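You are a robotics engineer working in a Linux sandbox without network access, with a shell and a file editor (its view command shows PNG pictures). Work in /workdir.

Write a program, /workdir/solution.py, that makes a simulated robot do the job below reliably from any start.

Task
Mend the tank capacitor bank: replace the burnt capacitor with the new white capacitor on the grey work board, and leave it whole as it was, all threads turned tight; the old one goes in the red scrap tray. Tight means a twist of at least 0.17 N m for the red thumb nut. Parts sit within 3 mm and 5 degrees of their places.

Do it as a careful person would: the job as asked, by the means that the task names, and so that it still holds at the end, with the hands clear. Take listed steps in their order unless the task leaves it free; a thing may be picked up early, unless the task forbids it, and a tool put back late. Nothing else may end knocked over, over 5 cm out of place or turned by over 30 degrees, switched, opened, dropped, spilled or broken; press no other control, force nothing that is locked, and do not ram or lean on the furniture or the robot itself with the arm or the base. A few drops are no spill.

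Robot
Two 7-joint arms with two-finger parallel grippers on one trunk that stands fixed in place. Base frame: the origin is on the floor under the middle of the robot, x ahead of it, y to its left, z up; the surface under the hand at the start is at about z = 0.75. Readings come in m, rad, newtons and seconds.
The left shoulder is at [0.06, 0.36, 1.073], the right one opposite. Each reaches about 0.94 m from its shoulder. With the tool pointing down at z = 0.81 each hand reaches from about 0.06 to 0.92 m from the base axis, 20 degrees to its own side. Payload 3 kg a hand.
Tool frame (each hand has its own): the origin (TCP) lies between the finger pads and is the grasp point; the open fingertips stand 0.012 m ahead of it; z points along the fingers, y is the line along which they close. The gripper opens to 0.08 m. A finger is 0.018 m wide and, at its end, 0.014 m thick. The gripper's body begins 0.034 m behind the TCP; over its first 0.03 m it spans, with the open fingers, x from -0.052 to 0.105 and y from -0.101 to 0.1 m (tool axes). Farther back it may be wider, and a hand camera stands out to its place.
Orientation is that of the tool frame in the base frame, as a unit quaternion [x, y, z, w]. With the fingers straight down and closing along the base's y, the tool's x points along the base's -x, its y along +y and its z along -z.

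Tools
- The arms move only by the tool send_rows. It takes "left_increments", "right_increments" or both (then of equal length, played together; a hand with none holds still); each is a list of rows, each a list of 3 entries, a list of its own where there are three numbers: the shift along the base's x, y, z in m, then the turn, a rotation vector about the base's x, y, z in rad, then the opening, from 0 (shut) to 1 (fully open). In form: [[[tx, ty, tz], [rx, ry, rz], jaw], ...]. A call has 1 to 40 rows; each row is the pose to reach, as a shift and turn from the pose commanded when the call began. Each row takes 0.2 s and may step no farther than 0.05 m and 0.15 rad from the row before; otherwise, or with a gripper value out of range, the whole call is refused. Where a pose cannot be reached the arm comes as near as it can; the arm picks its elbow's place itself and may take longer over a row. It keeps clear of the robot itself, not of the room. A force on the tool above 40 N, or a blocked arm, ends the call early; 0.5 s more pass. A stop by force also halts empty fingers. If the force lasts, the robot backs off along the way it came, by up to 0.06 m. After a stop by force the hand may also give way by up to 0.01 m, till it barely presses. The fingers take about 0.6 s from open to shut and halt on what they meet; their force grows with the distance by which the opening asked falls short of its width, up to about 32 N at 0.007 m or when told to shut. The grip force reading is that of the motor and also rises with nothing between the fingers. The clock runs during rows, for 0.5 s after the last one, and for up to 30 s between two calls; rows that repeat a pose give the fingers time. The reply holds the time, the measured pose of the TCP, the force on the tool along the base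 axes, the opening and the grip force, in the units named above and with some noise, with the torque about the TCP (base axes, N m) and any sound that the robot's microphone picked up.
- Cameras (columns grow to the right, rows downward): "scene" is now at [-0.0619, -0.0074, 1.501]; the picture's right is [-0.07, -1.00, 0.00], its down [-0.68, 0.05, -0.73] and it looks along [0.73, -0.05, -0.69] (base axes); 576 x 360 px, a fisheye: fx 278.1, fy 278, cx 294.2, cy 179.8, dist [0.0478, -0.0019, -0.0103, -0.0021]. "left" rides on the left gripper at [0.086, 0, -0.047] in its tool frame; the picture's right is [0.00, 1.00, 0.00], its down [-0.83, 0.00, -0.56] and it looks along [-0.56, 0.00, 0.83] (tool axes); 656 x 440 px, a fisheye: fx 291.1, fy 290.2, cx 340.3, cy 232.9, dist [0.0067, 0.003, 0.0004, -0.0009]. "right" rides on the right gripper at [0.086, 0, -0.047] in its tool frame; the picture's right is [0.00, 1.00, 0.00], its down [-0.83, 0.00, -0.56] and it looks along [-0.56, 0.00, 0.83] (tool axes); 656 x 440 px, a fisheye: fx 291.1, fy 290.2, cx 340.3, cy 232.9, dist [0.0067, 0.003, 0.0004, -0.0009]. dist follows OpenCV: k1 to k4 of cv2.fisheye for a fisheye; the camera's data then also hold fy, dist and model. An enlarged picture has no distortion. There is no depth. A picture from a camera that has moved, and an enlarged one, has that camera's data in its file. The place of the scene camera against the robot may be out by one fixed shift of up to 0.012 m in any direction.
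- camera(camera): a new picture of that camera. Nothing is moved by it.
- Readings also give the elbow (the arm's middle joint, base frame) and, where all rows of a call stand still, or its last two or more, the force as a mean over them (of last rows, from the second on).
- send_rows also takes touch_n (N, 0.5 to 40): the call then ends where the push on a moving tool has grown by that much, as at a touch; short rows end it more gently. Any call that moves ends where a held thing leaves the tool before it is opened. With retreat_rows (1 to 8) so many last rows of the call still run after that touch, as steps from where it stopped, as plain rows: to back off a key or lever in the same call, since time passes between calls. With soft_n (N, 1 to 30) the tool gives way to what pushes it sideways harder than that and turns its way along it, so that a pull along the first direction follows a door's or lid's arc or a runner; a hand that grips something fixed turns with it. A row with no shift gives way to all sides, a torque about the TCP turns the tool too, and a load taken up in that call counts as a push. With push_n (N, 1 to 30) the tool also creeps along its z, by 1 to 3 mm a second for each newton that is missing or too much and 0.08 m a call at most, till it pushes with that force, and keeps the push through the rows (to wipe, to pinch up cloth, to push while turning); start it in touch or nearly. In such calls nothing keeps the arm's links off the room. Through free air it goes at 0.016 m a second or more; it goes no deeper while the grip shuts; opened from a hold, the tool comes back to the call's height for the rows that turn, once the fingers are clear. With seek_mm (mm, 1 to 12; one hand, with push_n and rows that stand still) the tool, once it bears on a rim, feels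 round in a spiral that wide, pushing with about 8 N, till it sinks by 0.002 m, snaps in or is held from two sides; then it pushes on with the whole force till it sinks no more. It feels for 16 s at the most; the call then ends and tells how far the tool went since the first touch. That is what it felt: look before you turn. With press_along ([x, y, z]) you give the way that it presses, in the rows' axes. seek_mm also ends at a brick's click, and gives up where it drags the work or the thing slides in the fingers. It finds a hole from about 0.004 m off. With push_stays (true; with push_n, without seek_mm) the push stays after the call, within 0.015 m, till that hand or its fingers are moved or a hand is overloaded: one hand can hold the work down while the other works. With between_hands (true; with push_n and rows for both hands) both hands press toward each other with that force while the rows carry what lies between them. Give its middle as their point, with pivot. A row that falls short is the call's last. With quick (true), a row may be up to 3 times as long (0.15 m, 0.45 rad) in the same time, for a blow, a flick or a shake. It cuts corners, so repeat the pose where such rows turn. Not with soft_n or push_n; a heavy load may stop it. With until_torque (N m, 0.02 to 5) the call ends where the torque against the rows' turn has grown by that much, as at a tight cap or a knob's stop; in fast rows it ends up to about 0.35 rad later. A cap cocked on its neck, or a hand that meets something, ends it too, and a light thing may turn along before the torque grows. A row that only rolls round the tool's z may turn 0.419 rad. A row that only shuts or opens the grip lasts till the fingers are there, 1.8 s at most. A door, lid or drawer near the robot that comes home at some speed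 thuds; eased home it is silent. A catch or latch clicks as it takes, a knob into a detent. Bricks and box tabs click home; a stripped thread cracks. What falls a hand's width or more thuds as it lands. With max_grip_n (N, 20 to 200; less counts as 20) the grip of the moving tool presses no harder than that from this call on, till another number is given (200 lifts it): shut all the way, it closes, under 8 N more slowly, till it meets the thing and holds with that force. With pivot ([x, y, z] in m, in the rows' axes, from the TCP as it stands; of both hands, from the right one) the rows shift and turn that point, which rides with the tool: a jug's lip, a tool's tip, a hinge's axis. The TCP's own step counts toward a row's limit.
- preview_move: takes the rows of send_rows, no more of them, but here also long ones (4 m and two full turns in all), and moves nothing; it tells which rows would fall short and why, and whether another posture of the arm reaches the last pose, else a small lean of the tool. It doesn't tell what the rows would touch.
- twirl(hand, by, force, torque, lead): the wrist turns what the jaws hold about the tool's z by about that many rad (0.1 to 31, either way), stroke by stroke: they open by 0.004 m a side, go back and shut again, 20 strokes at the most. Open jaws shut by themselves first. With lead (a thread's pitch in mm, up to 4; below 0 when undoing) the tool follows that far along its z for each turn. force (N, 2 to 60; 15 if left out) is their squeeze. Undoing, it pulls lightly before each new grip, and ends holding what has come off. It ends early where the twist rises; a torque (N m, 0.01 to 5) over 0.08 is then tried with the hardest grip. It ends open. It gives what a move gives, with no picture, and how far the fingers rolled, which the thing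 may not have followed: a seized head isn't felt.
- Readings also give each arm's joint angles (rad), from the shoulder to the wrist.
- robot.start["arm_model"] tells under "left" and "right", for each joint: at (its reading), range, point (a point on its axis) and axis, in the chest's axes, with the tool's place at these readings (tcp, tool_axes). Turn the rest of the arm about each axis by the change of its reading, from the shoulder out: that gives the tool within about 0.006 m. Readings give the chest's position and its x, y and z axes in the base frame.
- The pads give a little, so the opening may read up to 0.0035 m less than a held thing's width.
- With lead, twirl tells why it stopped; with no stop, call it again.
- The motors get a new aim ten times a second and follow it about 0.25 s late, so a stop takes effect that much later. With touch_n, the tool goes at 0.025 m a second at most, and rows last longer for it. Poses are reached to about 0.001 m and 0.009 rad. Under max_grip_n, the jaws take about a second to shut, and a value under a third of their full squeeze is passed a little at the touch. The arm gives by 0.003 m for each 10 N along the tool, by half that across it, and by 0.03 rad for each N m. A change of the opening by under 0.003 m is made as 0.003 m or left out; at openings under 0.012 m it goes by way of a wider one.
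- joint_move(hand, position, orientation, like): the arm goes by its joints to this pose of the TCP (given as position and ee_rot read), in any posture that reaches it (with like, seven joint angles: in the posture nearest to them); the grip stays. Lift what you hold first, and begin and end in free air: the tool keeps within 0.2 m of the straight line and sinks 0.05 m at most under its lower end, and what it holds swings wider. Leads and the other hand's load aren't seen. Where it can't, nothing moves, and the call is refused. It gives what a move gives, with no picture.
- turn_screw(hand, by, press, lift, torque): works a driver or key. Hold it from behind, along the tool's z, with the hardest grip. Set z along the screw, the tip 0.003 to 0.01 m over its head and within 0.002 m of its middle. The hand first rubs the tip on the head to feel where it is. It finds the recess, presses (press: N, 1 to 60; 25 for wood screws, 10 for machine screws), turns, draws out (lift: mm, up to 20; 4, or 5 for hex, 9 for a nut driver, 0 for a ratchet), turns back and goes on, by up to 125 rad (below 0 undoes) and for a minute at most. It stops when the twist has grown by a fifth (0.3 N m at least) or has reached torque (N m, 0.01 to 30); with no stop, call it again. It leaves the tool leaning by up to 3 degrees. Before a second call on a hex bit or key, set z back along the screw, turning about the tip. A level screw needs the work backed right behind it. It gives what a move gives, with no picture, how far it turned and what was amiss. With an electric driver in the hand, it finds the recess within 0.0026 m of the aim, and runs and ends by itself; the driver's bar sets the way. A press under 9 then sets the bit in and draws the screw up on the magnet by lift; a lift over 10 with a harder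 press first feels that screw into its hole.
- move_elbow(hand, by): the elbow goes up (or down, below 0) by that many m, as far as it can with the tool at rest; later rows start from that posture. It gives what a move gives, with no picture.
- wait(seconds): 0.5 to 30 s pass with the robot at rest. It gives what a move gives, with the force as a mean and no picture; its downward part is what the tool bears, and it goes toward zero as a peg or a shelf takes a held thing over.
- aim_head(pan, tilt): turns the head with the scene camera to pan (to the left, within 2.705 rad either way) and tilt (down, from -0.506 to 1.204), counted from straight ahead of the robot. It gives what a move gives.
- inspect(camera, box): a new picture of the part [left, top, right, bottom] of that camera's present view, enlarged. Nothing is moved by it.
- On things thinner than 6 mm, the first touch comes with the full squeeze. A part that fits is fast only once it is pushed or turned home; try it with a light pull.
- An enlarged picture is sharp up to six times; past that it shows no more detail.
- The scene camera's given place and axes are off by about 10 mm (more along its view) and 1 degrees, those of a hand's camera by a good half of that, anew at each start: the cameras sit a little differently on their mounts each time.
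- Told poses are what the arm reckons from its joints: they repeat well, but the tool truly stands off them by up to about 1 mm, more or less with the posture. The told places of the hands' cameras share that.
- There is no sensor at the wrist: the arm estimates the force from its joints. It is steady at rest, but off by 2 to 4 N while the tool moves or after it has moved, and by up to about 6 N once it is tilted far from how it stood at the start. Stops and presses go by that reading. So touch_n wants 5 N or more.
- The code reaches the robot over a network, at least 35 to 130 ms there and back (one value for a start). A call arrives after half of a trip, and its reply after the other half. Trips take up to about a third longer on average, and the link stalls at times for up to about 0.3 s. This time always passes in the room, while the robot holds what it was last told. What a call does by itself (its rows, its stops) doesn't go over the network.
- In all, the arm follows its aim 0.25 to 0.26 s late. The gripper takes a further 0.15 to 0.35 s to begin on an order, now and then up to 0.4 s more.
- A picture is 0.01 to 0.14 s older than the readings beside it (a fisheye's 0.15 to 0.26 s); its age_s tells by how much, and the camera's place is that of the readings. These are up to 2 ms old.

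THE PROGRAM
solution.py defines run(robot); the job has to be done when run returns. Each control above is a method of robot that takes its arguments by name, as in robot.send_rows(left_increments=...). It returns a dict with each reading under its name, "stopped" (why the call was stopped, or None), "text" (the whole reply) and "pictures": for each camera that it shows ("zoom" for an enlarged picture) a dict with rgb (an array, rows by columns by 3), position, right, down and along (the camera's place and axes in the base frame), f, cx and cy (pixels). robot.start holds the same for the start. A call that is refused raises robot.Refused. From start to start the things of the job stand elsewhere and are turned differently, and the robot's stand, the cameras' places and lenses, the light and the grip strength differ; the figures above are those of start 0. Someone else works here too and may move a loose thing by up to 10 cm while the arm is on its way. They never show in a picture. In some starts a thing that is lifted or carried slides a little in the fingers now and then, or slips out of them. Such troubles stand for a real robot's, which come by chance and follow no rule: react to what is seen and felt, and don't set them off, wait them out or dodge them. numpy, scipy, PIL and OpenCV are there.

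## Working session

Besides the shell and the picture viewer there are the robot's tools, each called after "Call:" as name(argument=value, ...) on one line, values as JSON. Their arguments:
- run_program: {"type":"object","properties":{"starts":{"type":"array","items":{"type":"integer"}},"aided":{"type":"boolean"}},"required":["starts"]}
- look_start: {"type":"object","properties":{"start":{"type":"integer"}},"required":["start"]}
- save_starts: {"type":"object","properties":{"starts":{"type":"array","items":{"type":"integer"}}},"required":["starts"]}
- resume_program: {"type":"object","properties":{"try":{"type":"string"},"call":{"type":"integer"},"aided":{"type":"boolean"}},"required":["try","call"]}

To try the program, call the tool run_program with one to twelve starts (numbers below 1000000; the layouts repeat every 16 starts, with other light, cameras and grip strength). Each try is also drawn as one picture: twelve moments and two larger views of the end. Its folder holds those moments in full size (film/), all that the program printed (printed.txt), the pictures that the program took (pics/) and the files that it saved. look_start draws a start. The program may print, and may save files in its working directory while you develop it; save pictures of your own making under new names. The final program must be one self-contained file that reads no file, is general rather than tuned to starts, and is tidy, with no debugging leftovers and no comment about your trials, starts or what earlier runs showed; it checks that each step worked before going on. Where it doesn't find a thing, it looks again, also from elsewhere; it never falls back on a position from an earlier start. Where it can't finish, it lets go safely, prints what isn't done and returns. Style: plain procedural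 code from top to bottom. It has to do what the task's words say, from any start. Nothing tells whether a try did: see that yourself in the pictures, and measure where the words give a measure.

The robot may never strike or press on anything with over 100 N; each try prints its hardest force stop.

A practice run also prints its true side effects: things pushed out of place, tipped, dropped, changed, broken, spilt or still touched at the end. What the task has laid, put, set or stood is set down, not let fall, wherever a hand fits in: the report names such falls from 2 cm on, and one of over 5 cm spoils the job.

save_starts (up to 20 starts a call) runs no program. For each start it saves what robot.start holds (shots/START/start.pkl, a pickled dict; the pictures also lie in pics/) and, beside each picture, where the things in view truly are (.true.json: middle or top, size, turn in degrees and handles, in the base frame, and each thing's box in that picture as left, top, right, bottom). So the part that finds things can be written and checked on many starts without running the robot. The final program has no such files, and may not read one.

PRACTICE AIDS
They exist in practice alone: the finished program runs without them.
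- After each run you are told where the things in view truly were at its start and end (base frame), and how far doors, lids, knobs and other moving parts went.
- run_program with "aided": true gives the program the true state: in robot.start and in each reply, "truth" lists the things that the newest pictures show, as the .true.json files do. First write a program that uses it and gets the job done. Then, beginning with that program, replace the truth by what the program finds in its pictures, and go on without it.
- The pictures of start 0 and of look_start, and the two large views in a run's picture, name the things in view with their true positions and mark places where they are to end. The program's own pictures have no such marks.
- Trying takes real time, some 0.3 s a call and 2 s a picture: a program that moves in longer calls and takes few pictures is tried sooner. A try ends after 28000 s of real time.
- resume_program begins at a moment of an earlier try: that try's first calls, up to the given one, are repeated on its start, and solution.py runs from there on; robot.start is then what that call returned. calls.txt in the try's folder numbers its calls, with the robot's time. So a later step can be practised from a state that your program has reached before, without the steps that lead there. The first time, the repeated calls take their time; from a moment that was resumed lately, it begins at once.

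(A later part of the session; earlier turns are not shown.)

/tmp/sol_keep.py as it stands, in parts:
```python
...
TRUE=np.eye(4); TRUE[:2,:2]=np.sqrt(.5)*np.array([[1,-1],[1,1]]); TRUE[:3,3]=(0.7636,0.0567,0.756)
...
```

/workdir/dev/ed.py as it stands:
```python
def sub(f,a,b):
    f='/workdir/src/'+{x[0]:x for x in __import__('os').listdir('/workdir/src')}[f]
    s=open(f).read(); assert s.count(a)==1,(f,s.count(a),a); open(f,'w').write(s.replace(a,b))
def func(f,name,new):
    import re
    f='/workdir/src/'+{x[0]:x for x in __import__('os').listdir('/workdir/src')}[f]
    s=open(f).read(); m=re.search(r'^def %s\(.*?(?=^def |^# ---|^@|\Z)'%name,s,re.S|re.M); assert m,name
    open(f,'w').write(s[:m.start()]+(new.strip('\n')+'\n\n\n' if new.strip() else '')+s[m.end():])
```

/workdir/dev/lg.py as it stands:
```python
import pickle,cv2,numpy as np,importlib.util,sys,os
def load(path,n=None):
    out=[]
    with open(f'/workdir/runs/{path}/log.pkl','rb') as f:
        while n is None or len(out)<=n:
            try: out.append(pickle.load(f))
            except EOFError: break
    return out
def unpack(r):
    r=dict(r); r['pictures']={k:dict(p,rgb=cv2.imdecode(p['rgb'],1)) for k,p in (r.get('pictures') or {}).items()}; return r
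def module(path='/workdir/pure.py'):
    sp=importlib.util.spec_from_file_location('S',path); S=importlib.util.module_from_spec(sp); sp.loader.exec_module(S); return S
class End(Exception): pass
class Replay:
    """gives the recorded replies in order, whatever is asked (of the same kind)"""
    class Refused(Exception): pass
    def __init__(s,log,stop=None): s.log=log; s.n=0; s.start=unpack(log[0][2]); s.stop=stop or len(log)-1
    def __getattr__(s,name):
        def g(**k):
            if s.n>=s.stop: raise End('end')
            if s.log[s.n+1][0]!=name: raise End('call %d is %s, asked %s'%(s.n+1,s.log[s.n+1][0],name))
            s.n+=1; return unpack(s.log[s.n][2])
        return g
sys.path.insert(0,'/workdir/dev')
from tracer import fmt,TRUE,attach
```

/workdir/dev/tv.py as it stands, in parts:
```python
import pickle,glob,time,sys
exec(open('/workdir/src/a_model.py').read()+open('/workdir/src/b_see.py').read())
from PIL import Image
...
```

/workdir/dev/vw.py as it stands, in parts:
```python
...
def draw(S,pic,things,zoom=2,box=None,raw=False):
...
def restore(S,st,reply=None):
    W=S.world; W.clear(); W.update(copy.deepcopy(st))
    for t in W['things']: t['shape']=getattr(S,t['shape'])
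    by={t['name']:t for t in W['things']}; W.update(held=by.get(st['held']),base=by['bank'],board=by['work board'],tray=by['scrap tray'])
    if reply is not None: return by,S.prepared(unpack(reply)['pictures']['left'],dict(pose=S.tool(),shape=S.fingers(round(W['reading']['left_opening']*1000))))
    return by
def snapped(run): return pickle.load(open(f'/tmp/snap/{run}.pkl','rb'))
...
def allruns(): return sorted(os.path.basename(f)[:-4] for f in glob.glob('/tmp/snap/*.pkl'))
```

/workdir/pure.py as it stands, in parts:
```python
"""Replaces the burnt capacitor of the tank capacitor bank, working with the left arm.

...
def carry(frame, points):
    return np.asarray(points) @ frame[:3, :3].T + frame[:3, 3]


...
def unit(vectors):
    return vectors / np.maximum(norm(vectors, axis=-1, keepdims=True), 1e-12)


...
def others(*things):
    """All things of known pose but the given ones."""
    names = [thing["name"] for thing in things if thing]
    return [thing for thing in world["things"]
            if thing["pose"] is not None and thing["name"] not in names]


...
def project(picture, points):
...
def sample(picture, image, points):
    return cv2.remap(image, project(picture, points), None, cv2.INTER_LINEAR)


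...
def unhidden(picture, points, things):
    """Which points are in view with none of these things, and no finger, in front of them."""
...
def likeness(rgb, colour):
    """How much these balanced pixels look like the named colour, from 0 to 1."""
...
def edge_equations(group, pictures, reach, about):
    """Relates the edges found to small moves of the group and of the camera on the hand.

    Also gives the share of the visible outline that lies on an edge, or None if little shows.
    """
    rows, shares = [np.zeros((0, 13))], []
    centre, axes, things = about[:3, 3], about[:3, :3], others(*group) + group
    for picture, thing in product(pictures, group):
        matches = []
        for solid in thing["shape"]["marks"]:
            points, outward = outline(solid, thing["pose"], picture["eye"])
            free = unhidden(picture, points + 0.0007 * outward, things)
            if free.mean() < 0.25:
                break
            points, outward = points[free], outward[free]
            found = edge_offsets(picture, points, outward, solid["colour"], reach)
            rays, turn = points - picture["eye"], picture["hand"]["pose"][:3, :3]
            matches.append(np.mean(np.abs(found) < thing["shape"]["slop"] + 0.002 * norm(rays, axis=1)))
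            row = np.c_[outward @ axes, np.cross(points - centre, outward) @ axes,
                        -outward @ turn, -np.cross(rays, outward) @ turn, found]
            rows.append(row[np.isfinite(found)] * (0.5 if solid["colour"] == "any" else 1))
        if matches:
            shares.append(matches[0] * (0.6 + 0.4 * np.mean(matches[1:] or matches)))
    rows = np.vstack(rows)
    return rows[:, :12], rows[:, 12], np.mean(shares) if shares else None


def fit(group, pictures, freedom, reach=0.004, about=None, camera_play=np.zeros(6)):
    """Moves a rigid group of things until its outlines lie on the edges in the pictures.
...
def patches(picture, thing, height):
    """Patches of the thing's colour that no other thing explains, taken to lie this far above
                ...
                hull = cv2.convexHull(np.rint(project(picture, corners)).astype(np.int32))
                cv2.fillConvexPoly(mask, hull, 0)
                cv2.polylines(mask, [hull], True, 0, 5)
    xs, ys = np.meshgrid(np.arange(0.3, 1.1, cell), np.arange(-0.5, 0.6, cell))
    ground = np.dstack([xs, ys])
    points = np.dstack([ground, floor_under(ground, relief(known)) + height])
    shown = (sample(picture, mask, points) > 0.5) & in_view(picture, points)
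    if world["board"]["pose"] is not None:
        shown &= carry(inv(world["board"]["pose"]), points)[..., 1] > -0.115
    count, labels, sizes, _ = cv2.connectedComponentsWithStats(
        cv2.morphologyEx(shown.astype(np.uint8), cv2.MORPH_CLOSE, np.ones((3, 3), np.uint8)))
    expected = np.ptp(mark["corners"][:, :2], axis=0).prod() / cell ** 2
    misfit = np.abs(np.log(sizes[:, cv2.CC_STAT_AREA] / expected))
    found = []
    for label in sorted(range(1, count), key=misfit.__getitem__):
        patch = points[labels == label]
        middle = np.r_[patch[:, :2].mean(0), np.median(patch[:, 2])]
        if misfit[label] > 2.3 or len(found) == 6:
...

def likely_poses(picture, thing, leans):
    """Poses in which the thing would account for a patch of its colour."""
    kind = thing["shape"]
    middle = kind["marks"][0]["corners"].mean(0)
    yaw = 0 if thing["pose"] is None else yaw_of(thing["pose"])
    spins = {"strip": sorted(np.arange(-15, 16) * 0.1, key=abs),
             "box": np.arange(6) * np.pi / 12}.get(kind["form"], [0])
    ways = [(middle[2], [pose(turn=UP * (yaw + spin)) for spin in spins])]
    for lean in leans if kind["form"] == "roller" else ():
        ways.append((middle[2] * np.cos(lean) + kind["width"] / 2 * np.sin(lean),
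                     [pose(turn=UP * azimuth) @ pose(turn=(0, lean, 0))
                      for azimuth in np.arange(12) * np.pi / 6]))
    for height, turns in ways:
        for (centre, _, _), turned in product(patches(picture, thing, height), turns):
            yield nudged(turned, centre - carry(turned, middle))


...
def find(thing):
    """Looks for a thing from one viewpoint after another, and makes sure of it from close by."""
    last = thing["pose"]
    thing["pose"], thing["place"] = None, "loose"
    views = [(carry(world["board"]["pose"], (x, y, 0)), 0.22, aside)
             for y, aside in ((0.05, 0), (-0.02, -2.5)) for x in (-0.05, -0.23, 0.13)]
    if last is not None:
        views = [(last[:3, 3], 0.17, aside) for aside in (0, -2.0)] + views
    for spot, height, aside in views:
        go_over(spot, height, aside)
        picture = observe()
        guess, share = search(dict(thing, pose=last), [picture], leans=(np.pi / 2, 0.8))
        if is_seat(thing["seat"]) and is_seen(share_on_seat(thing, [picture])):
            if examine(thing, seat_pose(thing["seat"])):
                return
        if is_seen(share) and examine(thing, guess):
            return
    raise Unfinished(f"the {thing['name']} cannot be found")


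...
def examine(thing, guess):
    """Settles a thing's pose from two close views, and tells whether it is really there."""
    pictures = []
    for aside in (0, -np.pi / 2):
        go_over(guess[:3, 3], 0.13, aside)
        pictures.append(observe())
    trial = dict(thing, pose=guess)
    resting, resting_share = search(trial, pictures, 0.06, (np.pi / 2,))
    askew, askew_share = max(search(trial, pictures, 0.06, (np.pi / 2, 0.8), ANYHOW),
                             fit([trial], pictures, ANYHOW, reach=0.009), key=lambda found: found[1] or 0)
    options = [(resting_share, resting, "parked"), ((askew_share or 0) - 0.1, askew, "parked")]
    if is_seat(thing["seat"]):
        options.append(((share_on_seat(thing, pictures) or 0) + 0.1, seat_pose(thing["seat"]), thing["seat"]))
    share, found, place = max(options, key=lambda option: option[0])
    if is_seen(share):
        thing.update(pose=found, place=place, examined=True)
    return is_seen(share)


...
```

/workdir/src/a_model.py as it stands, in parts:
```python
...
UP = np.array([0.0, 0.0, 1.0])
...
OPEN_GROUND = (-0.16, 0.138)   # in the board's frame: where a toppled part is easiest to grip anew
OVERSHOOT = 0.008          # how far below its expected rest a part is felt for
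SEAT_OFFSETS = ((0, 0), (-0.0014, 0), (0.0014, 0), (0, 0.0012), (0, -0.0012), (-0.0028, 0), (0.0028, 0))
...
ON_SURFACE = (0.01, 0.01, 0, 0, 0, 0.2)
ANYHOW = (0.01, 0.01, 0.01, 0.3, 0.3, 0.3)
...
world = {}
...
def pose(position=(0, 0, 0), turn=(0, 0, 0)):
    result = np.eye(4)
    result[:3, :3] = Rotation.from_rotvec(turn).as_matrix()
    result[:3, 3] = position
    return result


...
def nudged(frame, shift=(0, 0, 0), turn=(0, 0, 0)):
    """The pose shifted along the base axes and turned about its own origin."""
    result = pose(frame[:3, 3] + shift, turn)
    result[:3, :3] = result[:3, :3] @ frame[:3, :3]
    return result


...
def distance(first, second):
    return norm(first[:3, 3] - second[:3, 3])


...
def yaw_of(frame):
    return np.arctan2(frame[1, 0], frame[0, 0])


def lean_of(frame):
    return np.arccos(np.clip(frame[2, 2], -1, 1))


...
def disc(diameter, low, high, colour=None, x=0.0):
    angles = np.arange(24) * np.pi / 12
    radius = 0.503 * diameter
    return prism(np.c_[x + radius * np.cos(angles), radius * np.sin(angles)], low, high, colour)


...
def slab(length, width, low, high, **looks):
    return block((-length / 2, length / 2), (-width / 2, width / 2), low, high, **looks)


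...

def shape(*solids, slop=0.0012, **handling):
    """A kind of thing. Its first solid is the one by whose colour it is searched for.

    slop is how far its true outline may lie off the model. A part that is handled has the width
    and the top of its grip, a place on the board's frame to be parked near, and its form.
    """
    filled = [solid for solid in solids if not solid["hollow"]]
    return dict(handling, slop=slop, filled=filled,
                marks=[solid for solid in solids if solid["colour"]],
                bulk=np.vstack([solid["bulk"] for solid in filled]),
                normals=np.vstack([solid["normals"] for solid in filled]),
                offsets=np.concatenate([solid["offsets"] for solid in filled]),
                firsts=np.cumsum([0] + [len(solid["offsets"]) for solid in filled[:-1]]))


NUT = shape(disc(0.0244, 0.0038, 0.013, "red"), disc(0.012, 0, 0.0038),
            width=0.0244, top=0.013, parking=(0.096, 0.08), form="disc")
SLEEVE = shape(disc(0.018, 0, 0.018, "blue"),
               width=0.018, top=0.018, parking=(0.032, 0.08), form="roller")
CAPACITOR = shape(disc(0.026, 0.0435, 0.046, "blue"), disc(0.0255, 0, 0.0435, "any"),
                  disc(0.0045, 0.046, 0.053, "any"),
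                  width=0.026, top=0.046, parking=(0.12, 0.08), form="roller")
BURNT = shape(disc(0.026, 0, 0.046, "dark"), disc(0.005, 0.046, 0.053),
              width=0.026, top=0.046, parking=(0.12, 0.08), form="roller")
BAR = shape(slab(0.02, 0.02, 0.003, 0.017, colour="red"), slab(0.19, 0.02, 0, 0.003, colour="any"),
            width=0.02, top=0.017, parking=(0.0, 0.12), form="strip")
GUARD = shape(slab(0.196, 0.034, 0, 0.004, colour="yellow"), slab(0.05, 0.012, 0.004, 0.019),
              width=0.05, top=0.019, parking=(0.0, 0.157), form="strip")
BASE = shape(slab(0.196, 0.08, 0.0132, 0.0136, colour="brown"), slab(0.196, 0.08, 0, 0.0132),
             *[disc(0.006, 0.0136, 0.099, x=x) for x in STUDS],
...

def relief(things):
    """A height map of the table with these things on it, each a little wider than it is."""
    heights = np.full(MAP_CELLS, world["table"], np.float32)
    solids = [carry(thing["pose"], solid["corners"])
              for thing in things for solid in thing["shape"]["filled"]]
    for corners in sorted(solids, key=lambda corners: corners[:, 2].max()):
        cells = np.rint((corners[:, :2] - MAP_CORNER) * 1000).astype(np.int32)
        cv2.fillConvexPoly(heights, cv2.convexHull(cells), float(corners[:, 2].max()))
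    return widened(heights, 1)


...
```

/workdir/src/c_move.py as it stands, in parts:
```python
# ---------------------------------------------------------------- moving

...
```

```bash
cd /workdir/dev; cat > t47.py <<'EOF'
from vw import *
S=module(); inv=np.linalg.inv
tiles=[]
for run,c0 in (('017_start2',216),('017_start6',218),('017_start12',149),('018_start44',120),('018_start47',120),('018_start53',120)):
    n=0; row=[]
    for kind,i,st,x in snapped(run):
        if kind!='pic' or i<c0: continue
        T=x['truth']; T=T['things'] if isinstance(T,dict) else T
        b=[t for t in T if 'burnt' in t['name']]
        if not b: continue
        by,pic=restore(S,st,x); c=np.array(b[0]['centre']); u,v=S.project(pic,c[None])[0].astype(int)
        if not (50<u<606 and 50<v<390): continue
        im=pic['image'][v-50:v+50,u-50:u+50]
        a=np.clip(im*255*1.4,0,255).astype(np.uint8)[...,::-1]; m=np.dstack([S.likeness(im,'dark')*255]*3).astype(np.uint8)
        row+=[cv2.resize(a,(200,200),interpolation=cv2.INTER_CUBIC),cv2.resize(m,(200,200))]; n+=1
        if n==3: break
    row+=[np.zeros((200,200,3),np.uint8)]*(6-len(row)); tiles.append(np.hstack(row))
cv2.imwrite('/tmp/v.png',np.vstack(tiles))
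EOF
python3 t47.py
```

```text
(no output)
```

View /tmp/v.png

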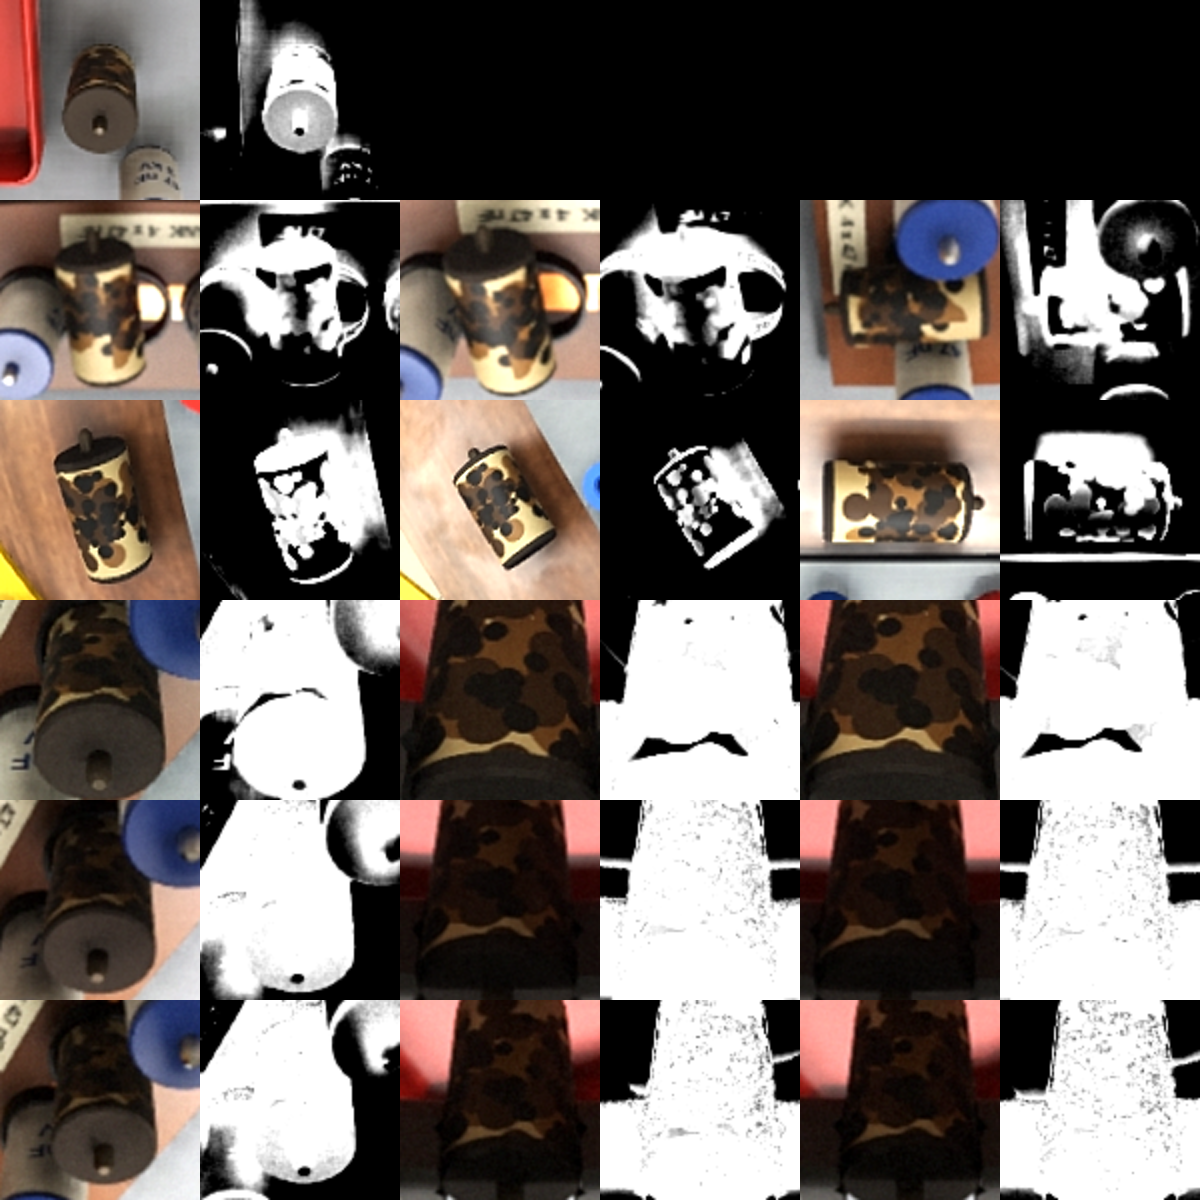

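```bash
cd /workdir/dev; cat > t48.py <<'EOF'
from vw import *
import matplotlib; matplotlib.use('Agg'); import matplotlib.pyplot as plt
S=module(); inv=np.linalg.inv
def hs(rgb):
    r,g,b=rgb.T; lv=rgb.max(1); return np.degrees(np.arctan2(1.732*(g-b),2*r-g-b)),(lv-rgb.min(1))/(lv+0.03),lv
G={k:[] for k in ('burnt','table','base','board','cap')}
rng=np.random.default_rng(0)
for run in allruns():
    if not run.startswith(('018','016')): continue
    for kind,i,st,x in snapped(run):
        if kind!='pic' or st['held'] or i<20: continue
        by,pic=restore(S,st,x)
        def add(k,P):
            f=S.unhidden(pic,P,S.others())&(np.linalg.norm(P-pic['eye'],axis=1)<0.3)
            if f.any(): G[k].append(S.sample(pic,pic['image'],P[f][None])[0])
        b=by.get('burnt capacitor')
        if b and b['place']!='held':
            a=rng.uniform(0,7,200); P=np.c_[0.0131*np.cos(a),0.0131*np.sin(a),rng.uniform(0.008,0.042,200)]; W=S.carry(b['pose'],P)
            N=(P*(1,1,0)/0.0131)@b['pose'][:3,:3].T; ok=(N*S.unit(pic['eye']-W)).sum(1)>0.35; add('burnt',W[ok]) if ok.any() else 0
            add('cap',S.carry(b['pose'],np.c_[0.008*np.cos(a),0.008*np.sin(a),np.full(200,0.046)][:10]))
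        B=by['bank']['pose']
        add('table',S.carry(B,np.c_[rng.uniform(-.3,.2,20),rng.uniform(.11,.19,20),np.full(20,-0.006)]))
        add('board',S.carry(B,np.c_[rng.uniform(-.3,.14,20),rng.uniform(-.09,.09,20),np.full(20,0)]))
        add('base',S.carry(B,np.c_[rng.uniform(-.09,.09,20),rng.uniform(-.035,.02,20),np.full(20,0.0136)]))
fig,ax=plt.subplots(1,2,figsize=(14,6))
for k,c in zip(G,'krgbm'):
    X=np.vstack(G[k]); X=X[rng.permutation(len(X))[:3000]]; h,s,l=hs(X); ax[0].plot(h,l,c+'.',ms=1.5,label=k); ax[1].plot(s,l,c+'.',ms=1.5)
ax[0].set_xlim(-10,70); ax[0].legend(markerscale=8); ax[0].set_xlabel('hue'); ax[1].set_xlabel('sat'); plt.tight_layout(); plt.savefig('/tmp/v.png',dpi=80)
EOF
python3 t48.py
```

```text
Traceback (most recent call last):
  File "/workdir/dev/t48.py", line 2, in <module>
    import matplotlib; matplotlib.use('Agg'); import matplotlib.pyplot as plt
    ^^^^^^^^^^^^^^^^^
ModuleNotFoundError: No module named 'matplotlib'
```

View /tmp/v.png

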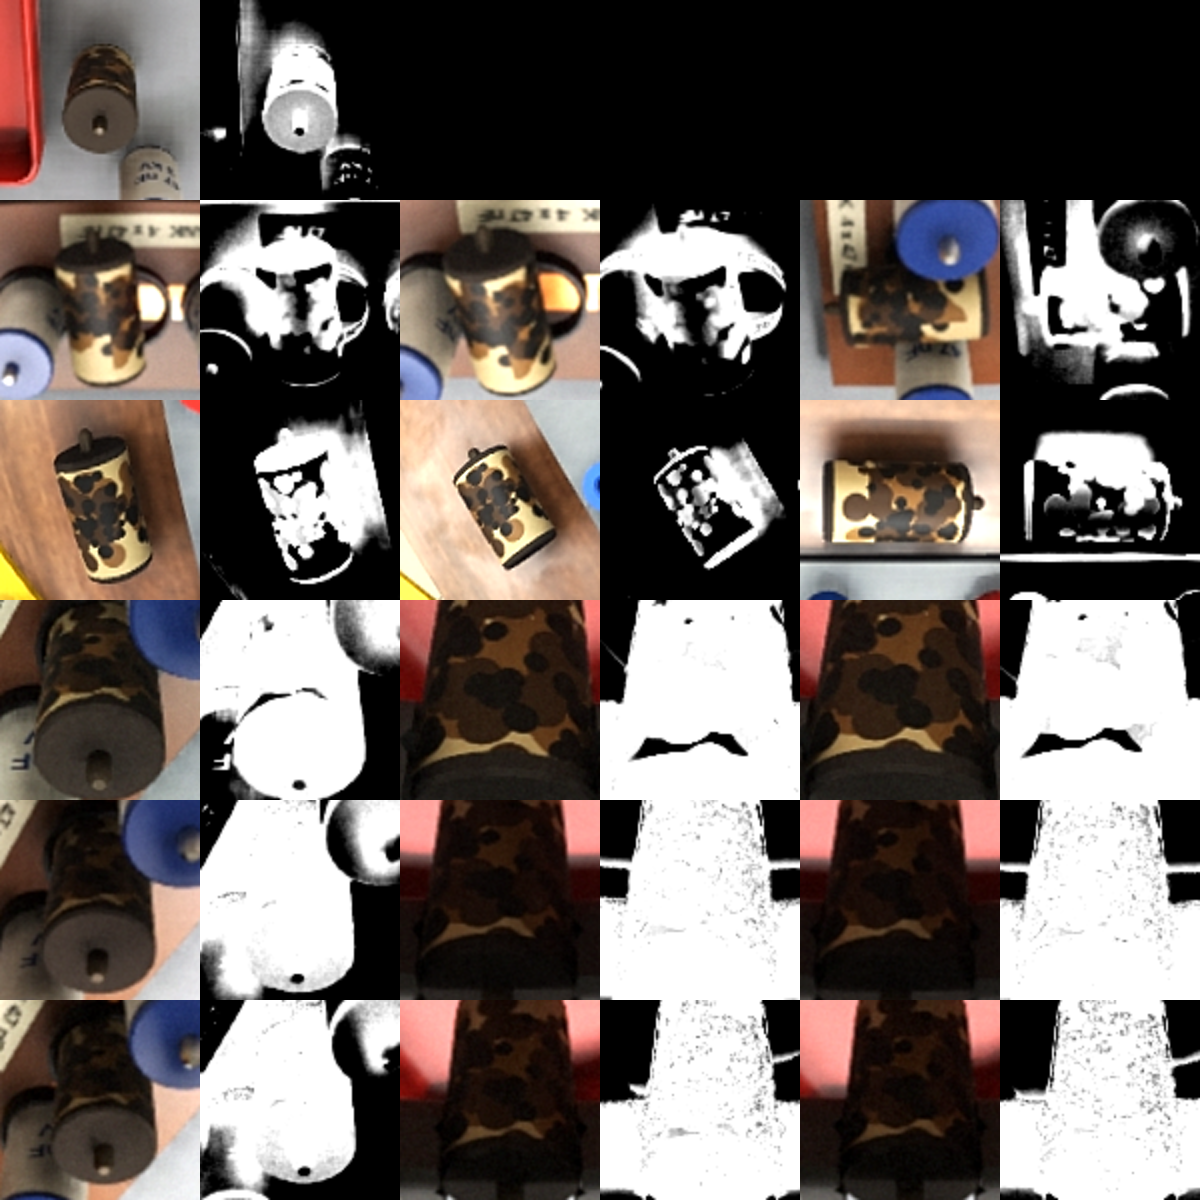

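```bash
cd /workdir/dev; sed -i '/matplotlib/d; /^fig,ax/,$d' t48.py; cat >> t48.py <<'EOF'
pickle.dump({k:np.vstack(v) for k,v in G.items()},open('/tmp/px.pkl','wb'))
for k in G:
    h,s,l=hs(np.vstack(G[k])); print(k,len(h),*[np.percentile(v,(2,10,30,50,70,90,98)).round(r) for v,r in ((h,0),(s,2),(l,2))])
    if k in('burnt','table'):
        for a,b in ((0,.08),(.08,.15),(.15,.25),(.25,.4),(.4,2)):
            m=(l>=a)&(l<b)
            if m.sum()>5: print('   level',a,b,'%.2f'%m.mean(),np.percentile(h[m],(5,25,50,75,95)).round(),np.percentile(s[m],(5,25,50,75,95)).round(2))
EOF
python3 t48.py
```

```text
burnt 23220 [ 2.  6. 11. 16. 21. 29. 37.] [0.23 0.37 0.48 0.54 0.6  0.69 0.77] [0.04 0.06 0.08 0.11 0.15 0.25 0.43]
   level 0 0.08 0.27 [ 3.  8. 15. 24. 35.] [0.22 0.37 0.46 0.54 0.63]
   level 0.08 0.15 0.44 [ 5. 10. 15. 21. 30.] [0.38 0.49 0.56 0.63 0.72]
   level 0.15 0.25 0.19 [ 5. 12. 17. 24. 33.] [0.4  0.53 0.61 0.68 0.78]
   level 0.25 0.4 0.07 [ 3. 15. 22. 27. 34.] [0.41 0.5  0.57 0.64 0.79]
   level 0.4 2 0.03 [ 2. 14. 27. 31. 38.] [0.31 0.42 0.49 0.55 0.73]
table 6207 [19. 20. 21. 22. 23. 25. 28.] [0.22 0.37 0.49 0.53 0.56 0.59 0.63] [0.18 0.3  0.41 0.47 0.53 0.6  0.68]
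   level 0.08 0.15 0.01 [18. 21. 23. 25. 31.] [0.36 0.45 0.48 0.52 0.63]
   level 0.15 0.25 0.05 [18. 20. 22. 23. 25.] [0.4  0.48 0.51 0.54 0.58]
   level 0.25 0.4 0.22 [19. 21. 22. 23. 25.] [0.42 0.52 0.56 0.58 0.62]
   level 0.4 2 0.72 [20. 21. 22. 23. 26.] [0.26 0.45 0.52 0.56 0.6 ]
base 4424 [14. 16. 18. 19. 20. 22. 32.] [0.19 0.29 0.43 0.52 0.58 0.62 0.66] [0.07 0.13 0.27 0.38 0.45 0.55 0.74]
board 5173 [-175. -156. -125.  -60.   34.  142.  175.] [0.   0.   0.01 0.01 0.02 0.05 0.24] [0.11 0.27 0.47 0.52 0.57 0.62 0.67]
cap 1873 [ 7. 19. 23. 25. 27. 31. 35.] [0.17 0.19 0.21 0.22 0.23 0.26 0.49] [0.12 0.15 0.19 0.22 0.23 0.26 0.43]
```

```bash
cd /workdir; cp -r src /tmp/src_018; cat > /tmp/e2.py <<'EOF'
exec(open('/workdir/dev/ed.py').read())
# ---- model
s=open('/workdir/src/a_model.py').read()
a=s.index('NUT = shape('); b=s.index('BASE = shape(')
s=s[:a]+'''NUT = shape(disc(0.0244, 0.0038, 0.013, "red"), disc(0.012, 0, 0.0038),
            width=0.0244, top=0.013, parking=(0.096, 0.08), form="round", topples=(np.pi, np.pi / 2))
SLEEVE = shape(disc(0.018, 0, 0.018, "blue"),
               width=0.018, top=0.018, parking=(0.032, 0.08), form="round", topples=(np.pi / 2,))
CAPACITOR = shape(disc(0.026, 0.0435, 0.046, "blue"), disc(0.0255, 0.0025, 0.0435, "any"),
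                  disc(0.026, 0, 0.0025, "blue"), disc(0.0045, 0.046, 0.053, "any"),
                  width=0.026, top=0.046, parking=(0.12, 0.08), form="round", topples=(np.pi / 2, 0.8))
BURNT = shape(disc(0.026, 0, 0.046, "dark"), disc(0.0045, 0.046, 0.053, "any"),
              width=0.026, top=0.046, parking=(0.12, 0.08), form="round", topples=(np.pi / 2, 0.8))
BAR = shape(slab(0.02, 0.02, 0.003, 0.017, colour="red"), slab(0.19, 0.02, 0, 0.003, colour="any"),
            width=0.02, top=0.017, parking=(0.0, 0.12), form="strip", topples=(np.pi / 2, -np.pi / 2))
GUARD = shape(slab(0.196, 0.034, 0, 0.004, colour="yellow"), slab(0.05, 0.012, 0.004, 0.019),
              width=0.05, top=0.019, parking=(0.0, 0.157), form="strip", topples=(2.16, -2.16))
'''+s[b:]
open('/workdir/src/a_model.py','w').write(s)
sub('a','''def shape(*solids, slop=0.0012, **handling):''','''def shape(*solids, slop=0.0012, topples=(), **handling):''')
sub('a','''    slop is how far its true outline may lie off the model. A part that is handled has the width
    and the top of its grip, a place on the board's frame to be parked near, and its form.''',
'''    slop is how far its true outline may lie off the model, and topples lists the turns about its x
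    at which it may lie after a fall. A part that is handled has the width and the top of its grip,
    a place in the board's frame to be parked near, and its form.''')
sub('a','dict(handling, slop=slop, filled=filled,','dict(handling, slop=slop, topples=topples, filled=filled,')
sub('a','''def relief(things):''','''def depth_in(points, thing):
    """How deep the deepest of these points lies inside the thing; below 0 if they keep clear of it."""
    kind = thing["shape"]
    outside = carry(inv(thing["pose"]), points) @ kind["normals"].T - kind["offsets"]
    return -np.maximum.reduceat(outside, kind["firsts"], axis=1).min()


def relief(things):''')
sub('a','''OVERSHOOT =''','''WORK_AREA = ((-0.35, -0.115), (0.35, 0.21))   # in the board's frame: where things are searched for
OVERSHOOT =''')
# ---- seeing
sub('b','''            if free.mean() < 0.25:
                break
''','''            if free.mean() < 0.25 and not matches:
                break
            if free.mean() < 0.25:
                continue
''')
sub('b','''        shown &= carry(inv(world["board"]["pose"]), points)[..., 1] > -0.115
''','''        on_board = carry(inv(world["board"]["pose"]), points)[..., :2]
        shown &= ((on_board > WORK_AREA[0]) & (on_board < WORK_AREA[1])).all(-1)
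''')
func('b','likely_poses','''
def likely_poses(picture, thing, leans):
    """Poses in which the thing, leaning in one of these ways, would account for a patch of its colour."""
    kind = thing["shape"]
    middle = kind["marks"][0]["corners"].mean(0)
    yaw = 0 if thing["pose"] is None else yaw_of(thing["pose"])
    for lean in leans:
        leaning = pose(turn=(lean, 0, 0))
        height = carry(leaning, middle)[2] - carry(leaning, kind["bulk"])[:, 2].min()
        spins = {"strip": sorted(np.arange(-15, 16) * 0.1, key=abs), "box": np.arange(6) * np.pi / 12,
                 "round": np.arange(12) * np.pi / 6 if 0 < lean < np.pi else [0]}[kind["form"]]
        for (centre, _, _), spin in product(patches(picture, thing, height), spins):
            turned = nudged(leaning, turn=UP * (yaw + spin))
            yield nudged(turned, centre - carry(turned, middle))
''')
func('b','search','''
def search(thing, pictures, within=np.inf, fallen=False, freedom=ON_SURFACE):
    """The pose within this distance of the thing's last that explains the pictures best, and its share."""
    kind, best, best_share = thing["shape"], None, 0.0
    for guess in likely_poses(pictures[0], thing, (0, *kind["topples"]) if fallen else (0,)):
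        if thing["pose"] is None or distance(guess, thing["pose"]) < within:
            found, share = fit([dict(thing, pose=guess)], pictures, freedom, reach=0.009)
            bulk = carry(found, kind["bulk"])
            if (share or 0) > best_share and all(depth_in(bulk, other) < 0.004 for other in others(thing)):
                best, best_share = found, share
            if best_share > 0.9 and not fallen:
                break
    return best, best_share
''')
sub('e','leans=(np.pi / 2, 0.8))','fallen=True)')
sub('e','search(trial, pictures, 0.06, (np.pi / 2,))','search(trial, pictures, 0.06, True)')
sub('e','search(trial, pictures, 0.06, (np.pi / 2, 0.8), ANYHOW)','search(trial, pictures, 0.06, True, ANYHOW)')
EOF
python3 /tmp/e2.py; sed -i 's/^# ---------------------------------------------------------------- moving/&/' src/c_move.py; python3 build.py; cat build.py
cat > dev/t50.py <<'EOF'
"""offline test of search on the pictures of recorded find episodes: t50.py [part] [run prefix]"""
from vw import *
import re,time
S=module(); inv=np.linalg.inv; norm=np.linalg.norm
KEY={'guard':'guard','nut':'nut','sleeve':'sleeve','bus':'bus bar','new':'white cap','burnt':'burnt'}
CEN={'guard':.0095,'nut':.0065,'sleeve':.009,'bus':.0085,'new':.0265,'burnt':.0265}
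def truth(x,key,by,name):
    T=x['truth']; T=T['things'] if isinstance(T,dict) else T
    c=[t for t in T if KEY[key] in t['name']]
    oth=[S.carry(o['pose'],(0,0,CEN[key])) for o in by.values() if o['name']!=name and o['pose'] is not None and o['shape'] is by[name]['shape']]
    c=[t for t in c if all(norm(o-t['centre'])>0.012 for o in oth)]
    return c[0] if c else None
def desc(T,sh,t,key):
    if T is None: return '-'
    e=(S.carry(T,(0,0,CEN[key]))-t['centre'])*1e3; l=np.degrees(S.lean_of(T)); bad=norm(e)>5 or abs(l-(t.get('tilt') or 0))>20
    return '%s%.0fmm l%.0f %.2f'%('!!' if bad else '',norm(e),l,sh)
def episodes(part='',pre=''):
    for run in allruns():
        if not run.startswith(pre): continue
        tr=open(f'/workdir/runs/{run}/trace.txt').read(); ms=list(re.finditer(r' (\d+) > find (.*)',tr))
        if not ms: continue
        ev=snapped(run)
        for m in ms:
            name=m[2].strip(); key=name.split()[0]
            if key not in KEY or not name.startswith(part): continue
            pics=[]
            for kind,i,st,x in ev:
                if i<=int(m[1]): continue
                if kind!='pic' or {t['name']:t for t in st['things']}[name]['pose'] is not None: break
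                pics.append((i,st,x))
            yield run,int(m[1]),name,key,pics
if __name__=='__main__':
  for run,c,name,key,pics in episodes(*sys.argv[1:3]):
    out=[]; P=[]; t=None; t0=time.time()
    for i,st,x in pics[:3]:
        by,pic=restore(S,st,x); t=truth(x,key,by,name) or t; P.append(pic)
    if t is None or t['centre'][2]<0.7: continue
    last=S.pose(t['centre'],(0,0,np.pi/4)); th=dict(by[name],pose=last)
    out.append('one '+desc(*S.search(th,P[:1],fallen=True),t,key))
    if len(P)==3:
        out.append('two '+desc(*S.search(th,P[1:],0.06,True),t,key)); out.append('any '+desc(*S.search(th,P[1:],0.06,True,S.ANYHOW),t,key))
        if key=='nut':
            for l in (0,np.pi):
                r=[S.fit([dict(th,pose=g)],P[1:],S.ON_SURFACE,reach=0.009)[1] or 0 for g in S.likely_poses(P[1],th,[l])]; out.append('%.2f'%max(r+[0]))
    print(run[1:3]+run[9:],c,name,((inv(TRUE)@np.r_[t['centre'],1])[:3]*1e3).round().astype(int),'tilt',t.get('tilt'),'|',' | '.join(out),'%.0fs'%(time.time()-t0))
EOF
cd dev; OMP_NUM_THREADS=1 python3 t50.py nut > /tmp/o1 & cd /workdir/dev; for p in new burnt bus guard sleeve; do OMP_NUM_THREADS=1 python3 t50.py $p; done; wait; cat /tmp/o1
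```

```text
1366 lines
import sys,glob
src=''.join(open(f).read().rstrip('\n')+'\n\n\n' for f in sorted(glob.glob('/workdir/src/[a-z]_*.py'))).rstrip('\n')+'\n'
open('/workdir/pure.py','w').write(src)
if len(sys.argv)>1:
    tail=''.join('\n\n'+open(f).read() for f in sys.argv[1:] if f!='pure')
    open('/workdir/solution.py','w').write(src+tail)
print(len(src.split('\n')),'lines')
1850 146 new capacitor [-127  -24   13] tilt 90 | one !!6mm l90 0.89 | two 2mm l90 0.75 | any 2mm l89 0.81 3s
1850 162 new capacitor [-127  -24   13] tilt 90 | one 1mm l90 0.68 | two 2mm l90 0.73 | any 2mm l89 0.71 5s
1850 182 new capacitor [-127  -24   13] tilt 90 | one 1mm l90 0.66 | two 1mm l90 0.76 | any 2mm l89 0.74 6s
1712 149 burnt capacitor [ 72 128   7] tilt 90 | one !!21mm l46 0.50 | two - | any - 5s
172 216 burnt capacitor [-180   23   26] tilt 0 | one !!1mm l46 0.53 4s
176 218 burnt capacitor [-27   9  35] tilt 90 | one !!184mm l90 0.71 | two !!10mm l90 0.36 | any 3mm l93 0.38 7s
1324 176 bus bar [  2 117   2] tilt 0 | one 1mm l0 0.92 | two 1mm l0 0.77 | any 1mm l11 0.67 12s
173 144 bus bar [-6 50 10] tilt 90 | one 1mm l90 0.98 | two 1mm l90 0.98 | any 1mm l92 0.97 12s
176 154 bus bar [ -2 121   2] tilt 0 | one 2mm l0 0.91 | two 1mm l0 0.88 | any 2mm l0 0.91 12s
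176 171 bus bar [  0 122   2] tilt 0 | one 2mm l0 0.95 | two 1mm l0 0.90 | any 2mm l0 0.94 11s
176 188 bus bar [ -1 120   2] tilt 0 | one 2mm l0 0.94 | two 1mm l0 0.90 | any 2mm l1 0.91 12s
178 182 bus bar [  0 119   2] tilt 0 | one 2mm l0 0.96 | two 2mm l0 0.95 | any 2mm l0 0.98 12s
1848 118 bus bar [ 0 -1 68] tilt 0 | one 2mm l0 0.97 | two 1mm l0 0.89 | any 1mm l0 0.92 17s
1848 180 bus bar [-144  119    2] tilt 0 | one 2mm l0 0.97 | two 1mm l0 0.96 | any 2mm l0 0.97 12s
1316 79 guard [  1 141   3] tilt 0 | one 2mm l0 0.91 | two 1mm l0 0.94 | any 2mm l4 0.94 10s
1324 105 sleeve 2 [-48  78   9] tilt 0 | one 1mm l0 1.00 | two 1mm l0 1.00 | any 1mm l2 1.00 1s
1714 171 sleeve 1 [-37  50   9] tilt 0 | one 1mm l0 1.00 | two 1mm l0 1.00 | any 1mm l1 1.00 1s
1714 209 sleeve 2 [65  1 72] tilt 0 | one - | two - | any - 0s
1714 226 sleeve 2 [10 38 23] tilt 0 | one 1mm l0 1.00 | two 1mm l0 1.00 | any 1mm l1 1.00 1s
1714 243 sleeve 2 [-41  72   9] tilt 0 | one 1mm l0 1.00 | two 1mm l0 1.00 | any 1mm l1 1.00 1s
172 111 sleeve 1 [-17  61   9] tilt 0 | one 2mm l0 1.00 | two 2mm l0 1.00 | any 2mm l1 1.00 1s
172 135 sleeve 1 [-4 66  9] tilt 0 | one 2mm l0 1.00 | two 2mm l0 1.00 | any 2mm l1 1.00 1s
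172 173 sleeve 2 [85  1 72] tilt 0 | one - | two 3mm l0 0.86 | any 2mm l1 0.86 2s
173 93 sleeve 1 [-19  56   9] tilt 0 | one 1mm l0 1.00 | two 1mm l0 1.00 | any 2mm l1 1.00 1s
174 111 sleeve 1 [-48  79   9] tilt 0 | one 1mm l0 1.00 | two 1mm l0 1.00 | any 1mm l1 1.00 1s
176 111 sleeve 1 [ 0 81  9] tilt 0 | one 2mm l0 1.00 | two 1mm l0 1.00 | any 1mm l1 1.00 1s
178 148 sleeve 2 [-49  79   9] tilt 0 | one 1mm l0 1.00 | two 1mm l0 1.00 | any 1mm l2 1.00 1s
1639 39 nut 1 [103  73   6] tilt 0 | one 1mm l0 1.00 | two 1mm l0 1.00 | any 1mm l8 1.00 | 1.00 | 0.81 2s
171 39 nut 1 [-66   7  92] tilt 0 | one 1mm l0 1.00 | two 1mm l0 1.00 | any 1mm l1 1.00 | 1.00 | 0.55 2s
171 83 nut 2 [114  35   6] tilt 180 | one !!1mm l0 1.00 | two !!1mm l0 1.00 | any !!2mm l16 1.00 | 1.00 | 1.00 2s
1710 39 nut 1 [-20 138   0] tilt 180 | one !!2mm l0 1.00 | two !!1mm l0 1.00 | any !!3mm l11 1.00 | 1.00 | 1.00 2s
1710 56 nut 1 [ 17 121   0] tilt 180 | one !!1mm l0 1.00 | two !!1mm l0 1.00 | any !!2mm l11 1.00 | 1.00 | 1.00 2s
1710 100 nut 2 [121  33   6] tilt 0 | one 1mm l0 1.00 | two 1mm l0 1.00 | any 1mm l6 1.00 | 1.00 | 0.86 2s
1714 39 nut 1 [21 66  6] tilt 180 | one !!1mm l0 1.00 | two !!1mm l0 1.00 | any !!3mm l13 1.00 | 1.00 | 1.00 2s
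1714 66 nut 1 [113  73   6] tilt 180 | one !!1mm l0 1.00 | two !!1mm l0 1.00 | any !!3mm l4 1.00 | 1.00 | 1.00 2s
1714 112 nut 2 [84 -1 97] tilt 0 | one !!1mm l90 0.85 | two !!2mm l90 0.75 | any !!4mm l124 0.90 | 0.00 | 0.00 2s
1714 127 nut 2 [65  1 97] tilt 0 | one !!7mm l0 1.00 | two !!2mm l90 0.81 | any !!4mm l179 1.00 | 0.52 | 0.25 2s
172 39 nut 1 [-84   1  97] tilt 0 | one !!2mm l90 0.83 | two !!3mm l90 0.67 | any !!3mm l133 0.83 | 0.00 | 0.00 2s
175 39 nut 1 [-46  10  92] tilt 180 | one !!2mm l0 0.98 | two 1mm l180 0.81 | any !!3mm l1 0.83 | 0.64 | 0.81 2s
175 85 nut 2 [110  20  13] tilt 90 | one 1mm l90 0.75 | two 3mm l90 0.90 | any 1mm l84 1.00 | 0.53 | 0.54 2s
176 39 nut 1 [-45  15  92] tilt 0 | one 0mm l0 1.00 | two 1mm l0 0.99 | any 0mm l1 0.99 | 0.99 | 0.57 2s
177 39 nut 1 [-84  -1  97] tilt 0 | one !!1mm l90 0.81 | two !!1mm l90 0.61 | any !!2mm l61 0.72 | 0.00 | 0.00 2s
177 84 nut 2 [84  0 97] tilt 0 | one !!2mm l90 0.85 | two !!3mm l90 0.79 | any !!5mm l121 0.96 | 0.00 | 0.00 2s
177 102 nut 2 [128  35   6] tilt 0 | one 1mm l0 1.00 | two 1mm l0 1.00 | any 2mm l4 1.00 | 1.00 | 0.74 2s
178 39 nut 1 [-85  -1  97] tilt 0 | one !!4mm l90 0.85 | two !!3mm l90 0.67 | any !!4mm l122 0.80 | 0.00 | 0.00 2s
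179 39 nut 1 [-33  63   6] tilt 0 | one 2mm l0 1.00 | two 2mm l0 1.00 | any 2mm l1 1.00 | 1.00 | 0.68 2s
179 63 nut 1 [ 4 67  6] tilt 0 | one 2mm l0 1.00 | two 1mm l0 1.00 | any 2mm l4 1.00 | 1.00 | 0.67 2s/workdir/pure.py:414: RuntimeWarning: Mean of empty slice.
  if free.mean() < 0.25 and not matches:
numpy/_core/_methods.py:144: RuntimeWarning: invalid value encountered in scalar divide
  ret = ret.dtype.type(ret / rcount)
/workdir/pure.py:416: RuntimeWarning: Mean of empty slice.
  if free.mean() < 0.25:
numpy/_core/fromnumeric.py:3860: RuntimeWarning: Mean of empty slice.
  return _methods._mean(a, axis=axis, dtype=dtype,
Traceback (most recent call last):
  File "/workdir/dev/t50.py", line 41, in <module>
    out.append('two '+desc(*S.search(th,P[1:],0.06,True),t,key)); out.append('any '+desc(*S.search(th,P[1:],0.06,True,S.ANYHOW),t,key))
                                                                                          ~~~~~~~~^^^^^^^^^^^^^^^^^^^^^^^^^^^^^
  File "/workdir/pure.py", line 522, in search
    found, share = fit([dict(thing, pose=guess)], pictures, freedom, reach=0.009)
                   ~~~^^^^^^^^^^^^^^^^^^^^^^^^^^^^^^^^^^^^^^^^^^^^^^^^^^^^^^^^^^^
  File "/workdir/pure.py", line 446, in fit
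    rows, offsets, share = edge_equations(group, pictures, span, about)
                           ~~~~~~~~~~~~~~^^^^^^^^^^^^^^^^^^^^^^^^^^^^^^
  File "/workdir/pure.py", line 419, in edge_equations
    found = edge_offsets(picture, points, outward, solid["colour"], reach)
  File "/workdir/pure.py", line 382, in edge_offsets
    count = int(reach / np.median(step)) + blur + 2
            ~~~^^^^^^^^^^^^^^^^^^^^^^^^^
ValueError: cannot convert float NaN to integer
```

```bash
cd /workdir; python3 - <<'EOF'
exec(open('/workdir/dev/ed.py').read())
sub('b','''            if free.mean() < 0.25 and not matches:
                break
            if free.mean() < 0.25:
                continue
''','''            if free.sum() <= len(free) / 4:
                if matches:
                    continue
                break
''')
EOF
python3 build.py; cd dev; cat > t51.py <<'EOF'
from t50 import *
rows=[]
for run,c,name,key,pics in episodes('nut'):
    if (run,c) not in (('017_start1',83),('017_start10',39),('017_start10',100),('017_start14',39),('017_start5',39),('016_start39',39)): continue
    P=[]; t=None
    for i,st,x in pics[:3]:
        by,pic=restore(S,st,x); t=truth(x,key,by,name) or t; P.append(pic)
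    th=dict(by[name],pose=S.pose(t['centre'])); row=[]
    H=[max((S.fit([dict(th,pose=g)],P[1:],S.ON_SURFACE,reach=0.009) for g in S.likely_poses(P[1],th,[l])),key=lambda r:r[1] or 0)[0] for l in (0,np.pi)]
    for pic in P[1:]:
        u,v=S.project(pic,np.array([t['centre']]))[0].astype(int); b=(u-32,v-32,u+32,v+32)
        row+=[draw(S,pic,[],3,b)]+[draw(S,pic,[dict(th,pose=h)],3,b) for h in H]
    rows.append(np.hstack([cv2.resize(r,(192,192)) for r in row]))
cv2.imwrite('/tmp/v.png',np.vstack(rows))
EOF
python3 t51.py
```

```text
1366 lines
```

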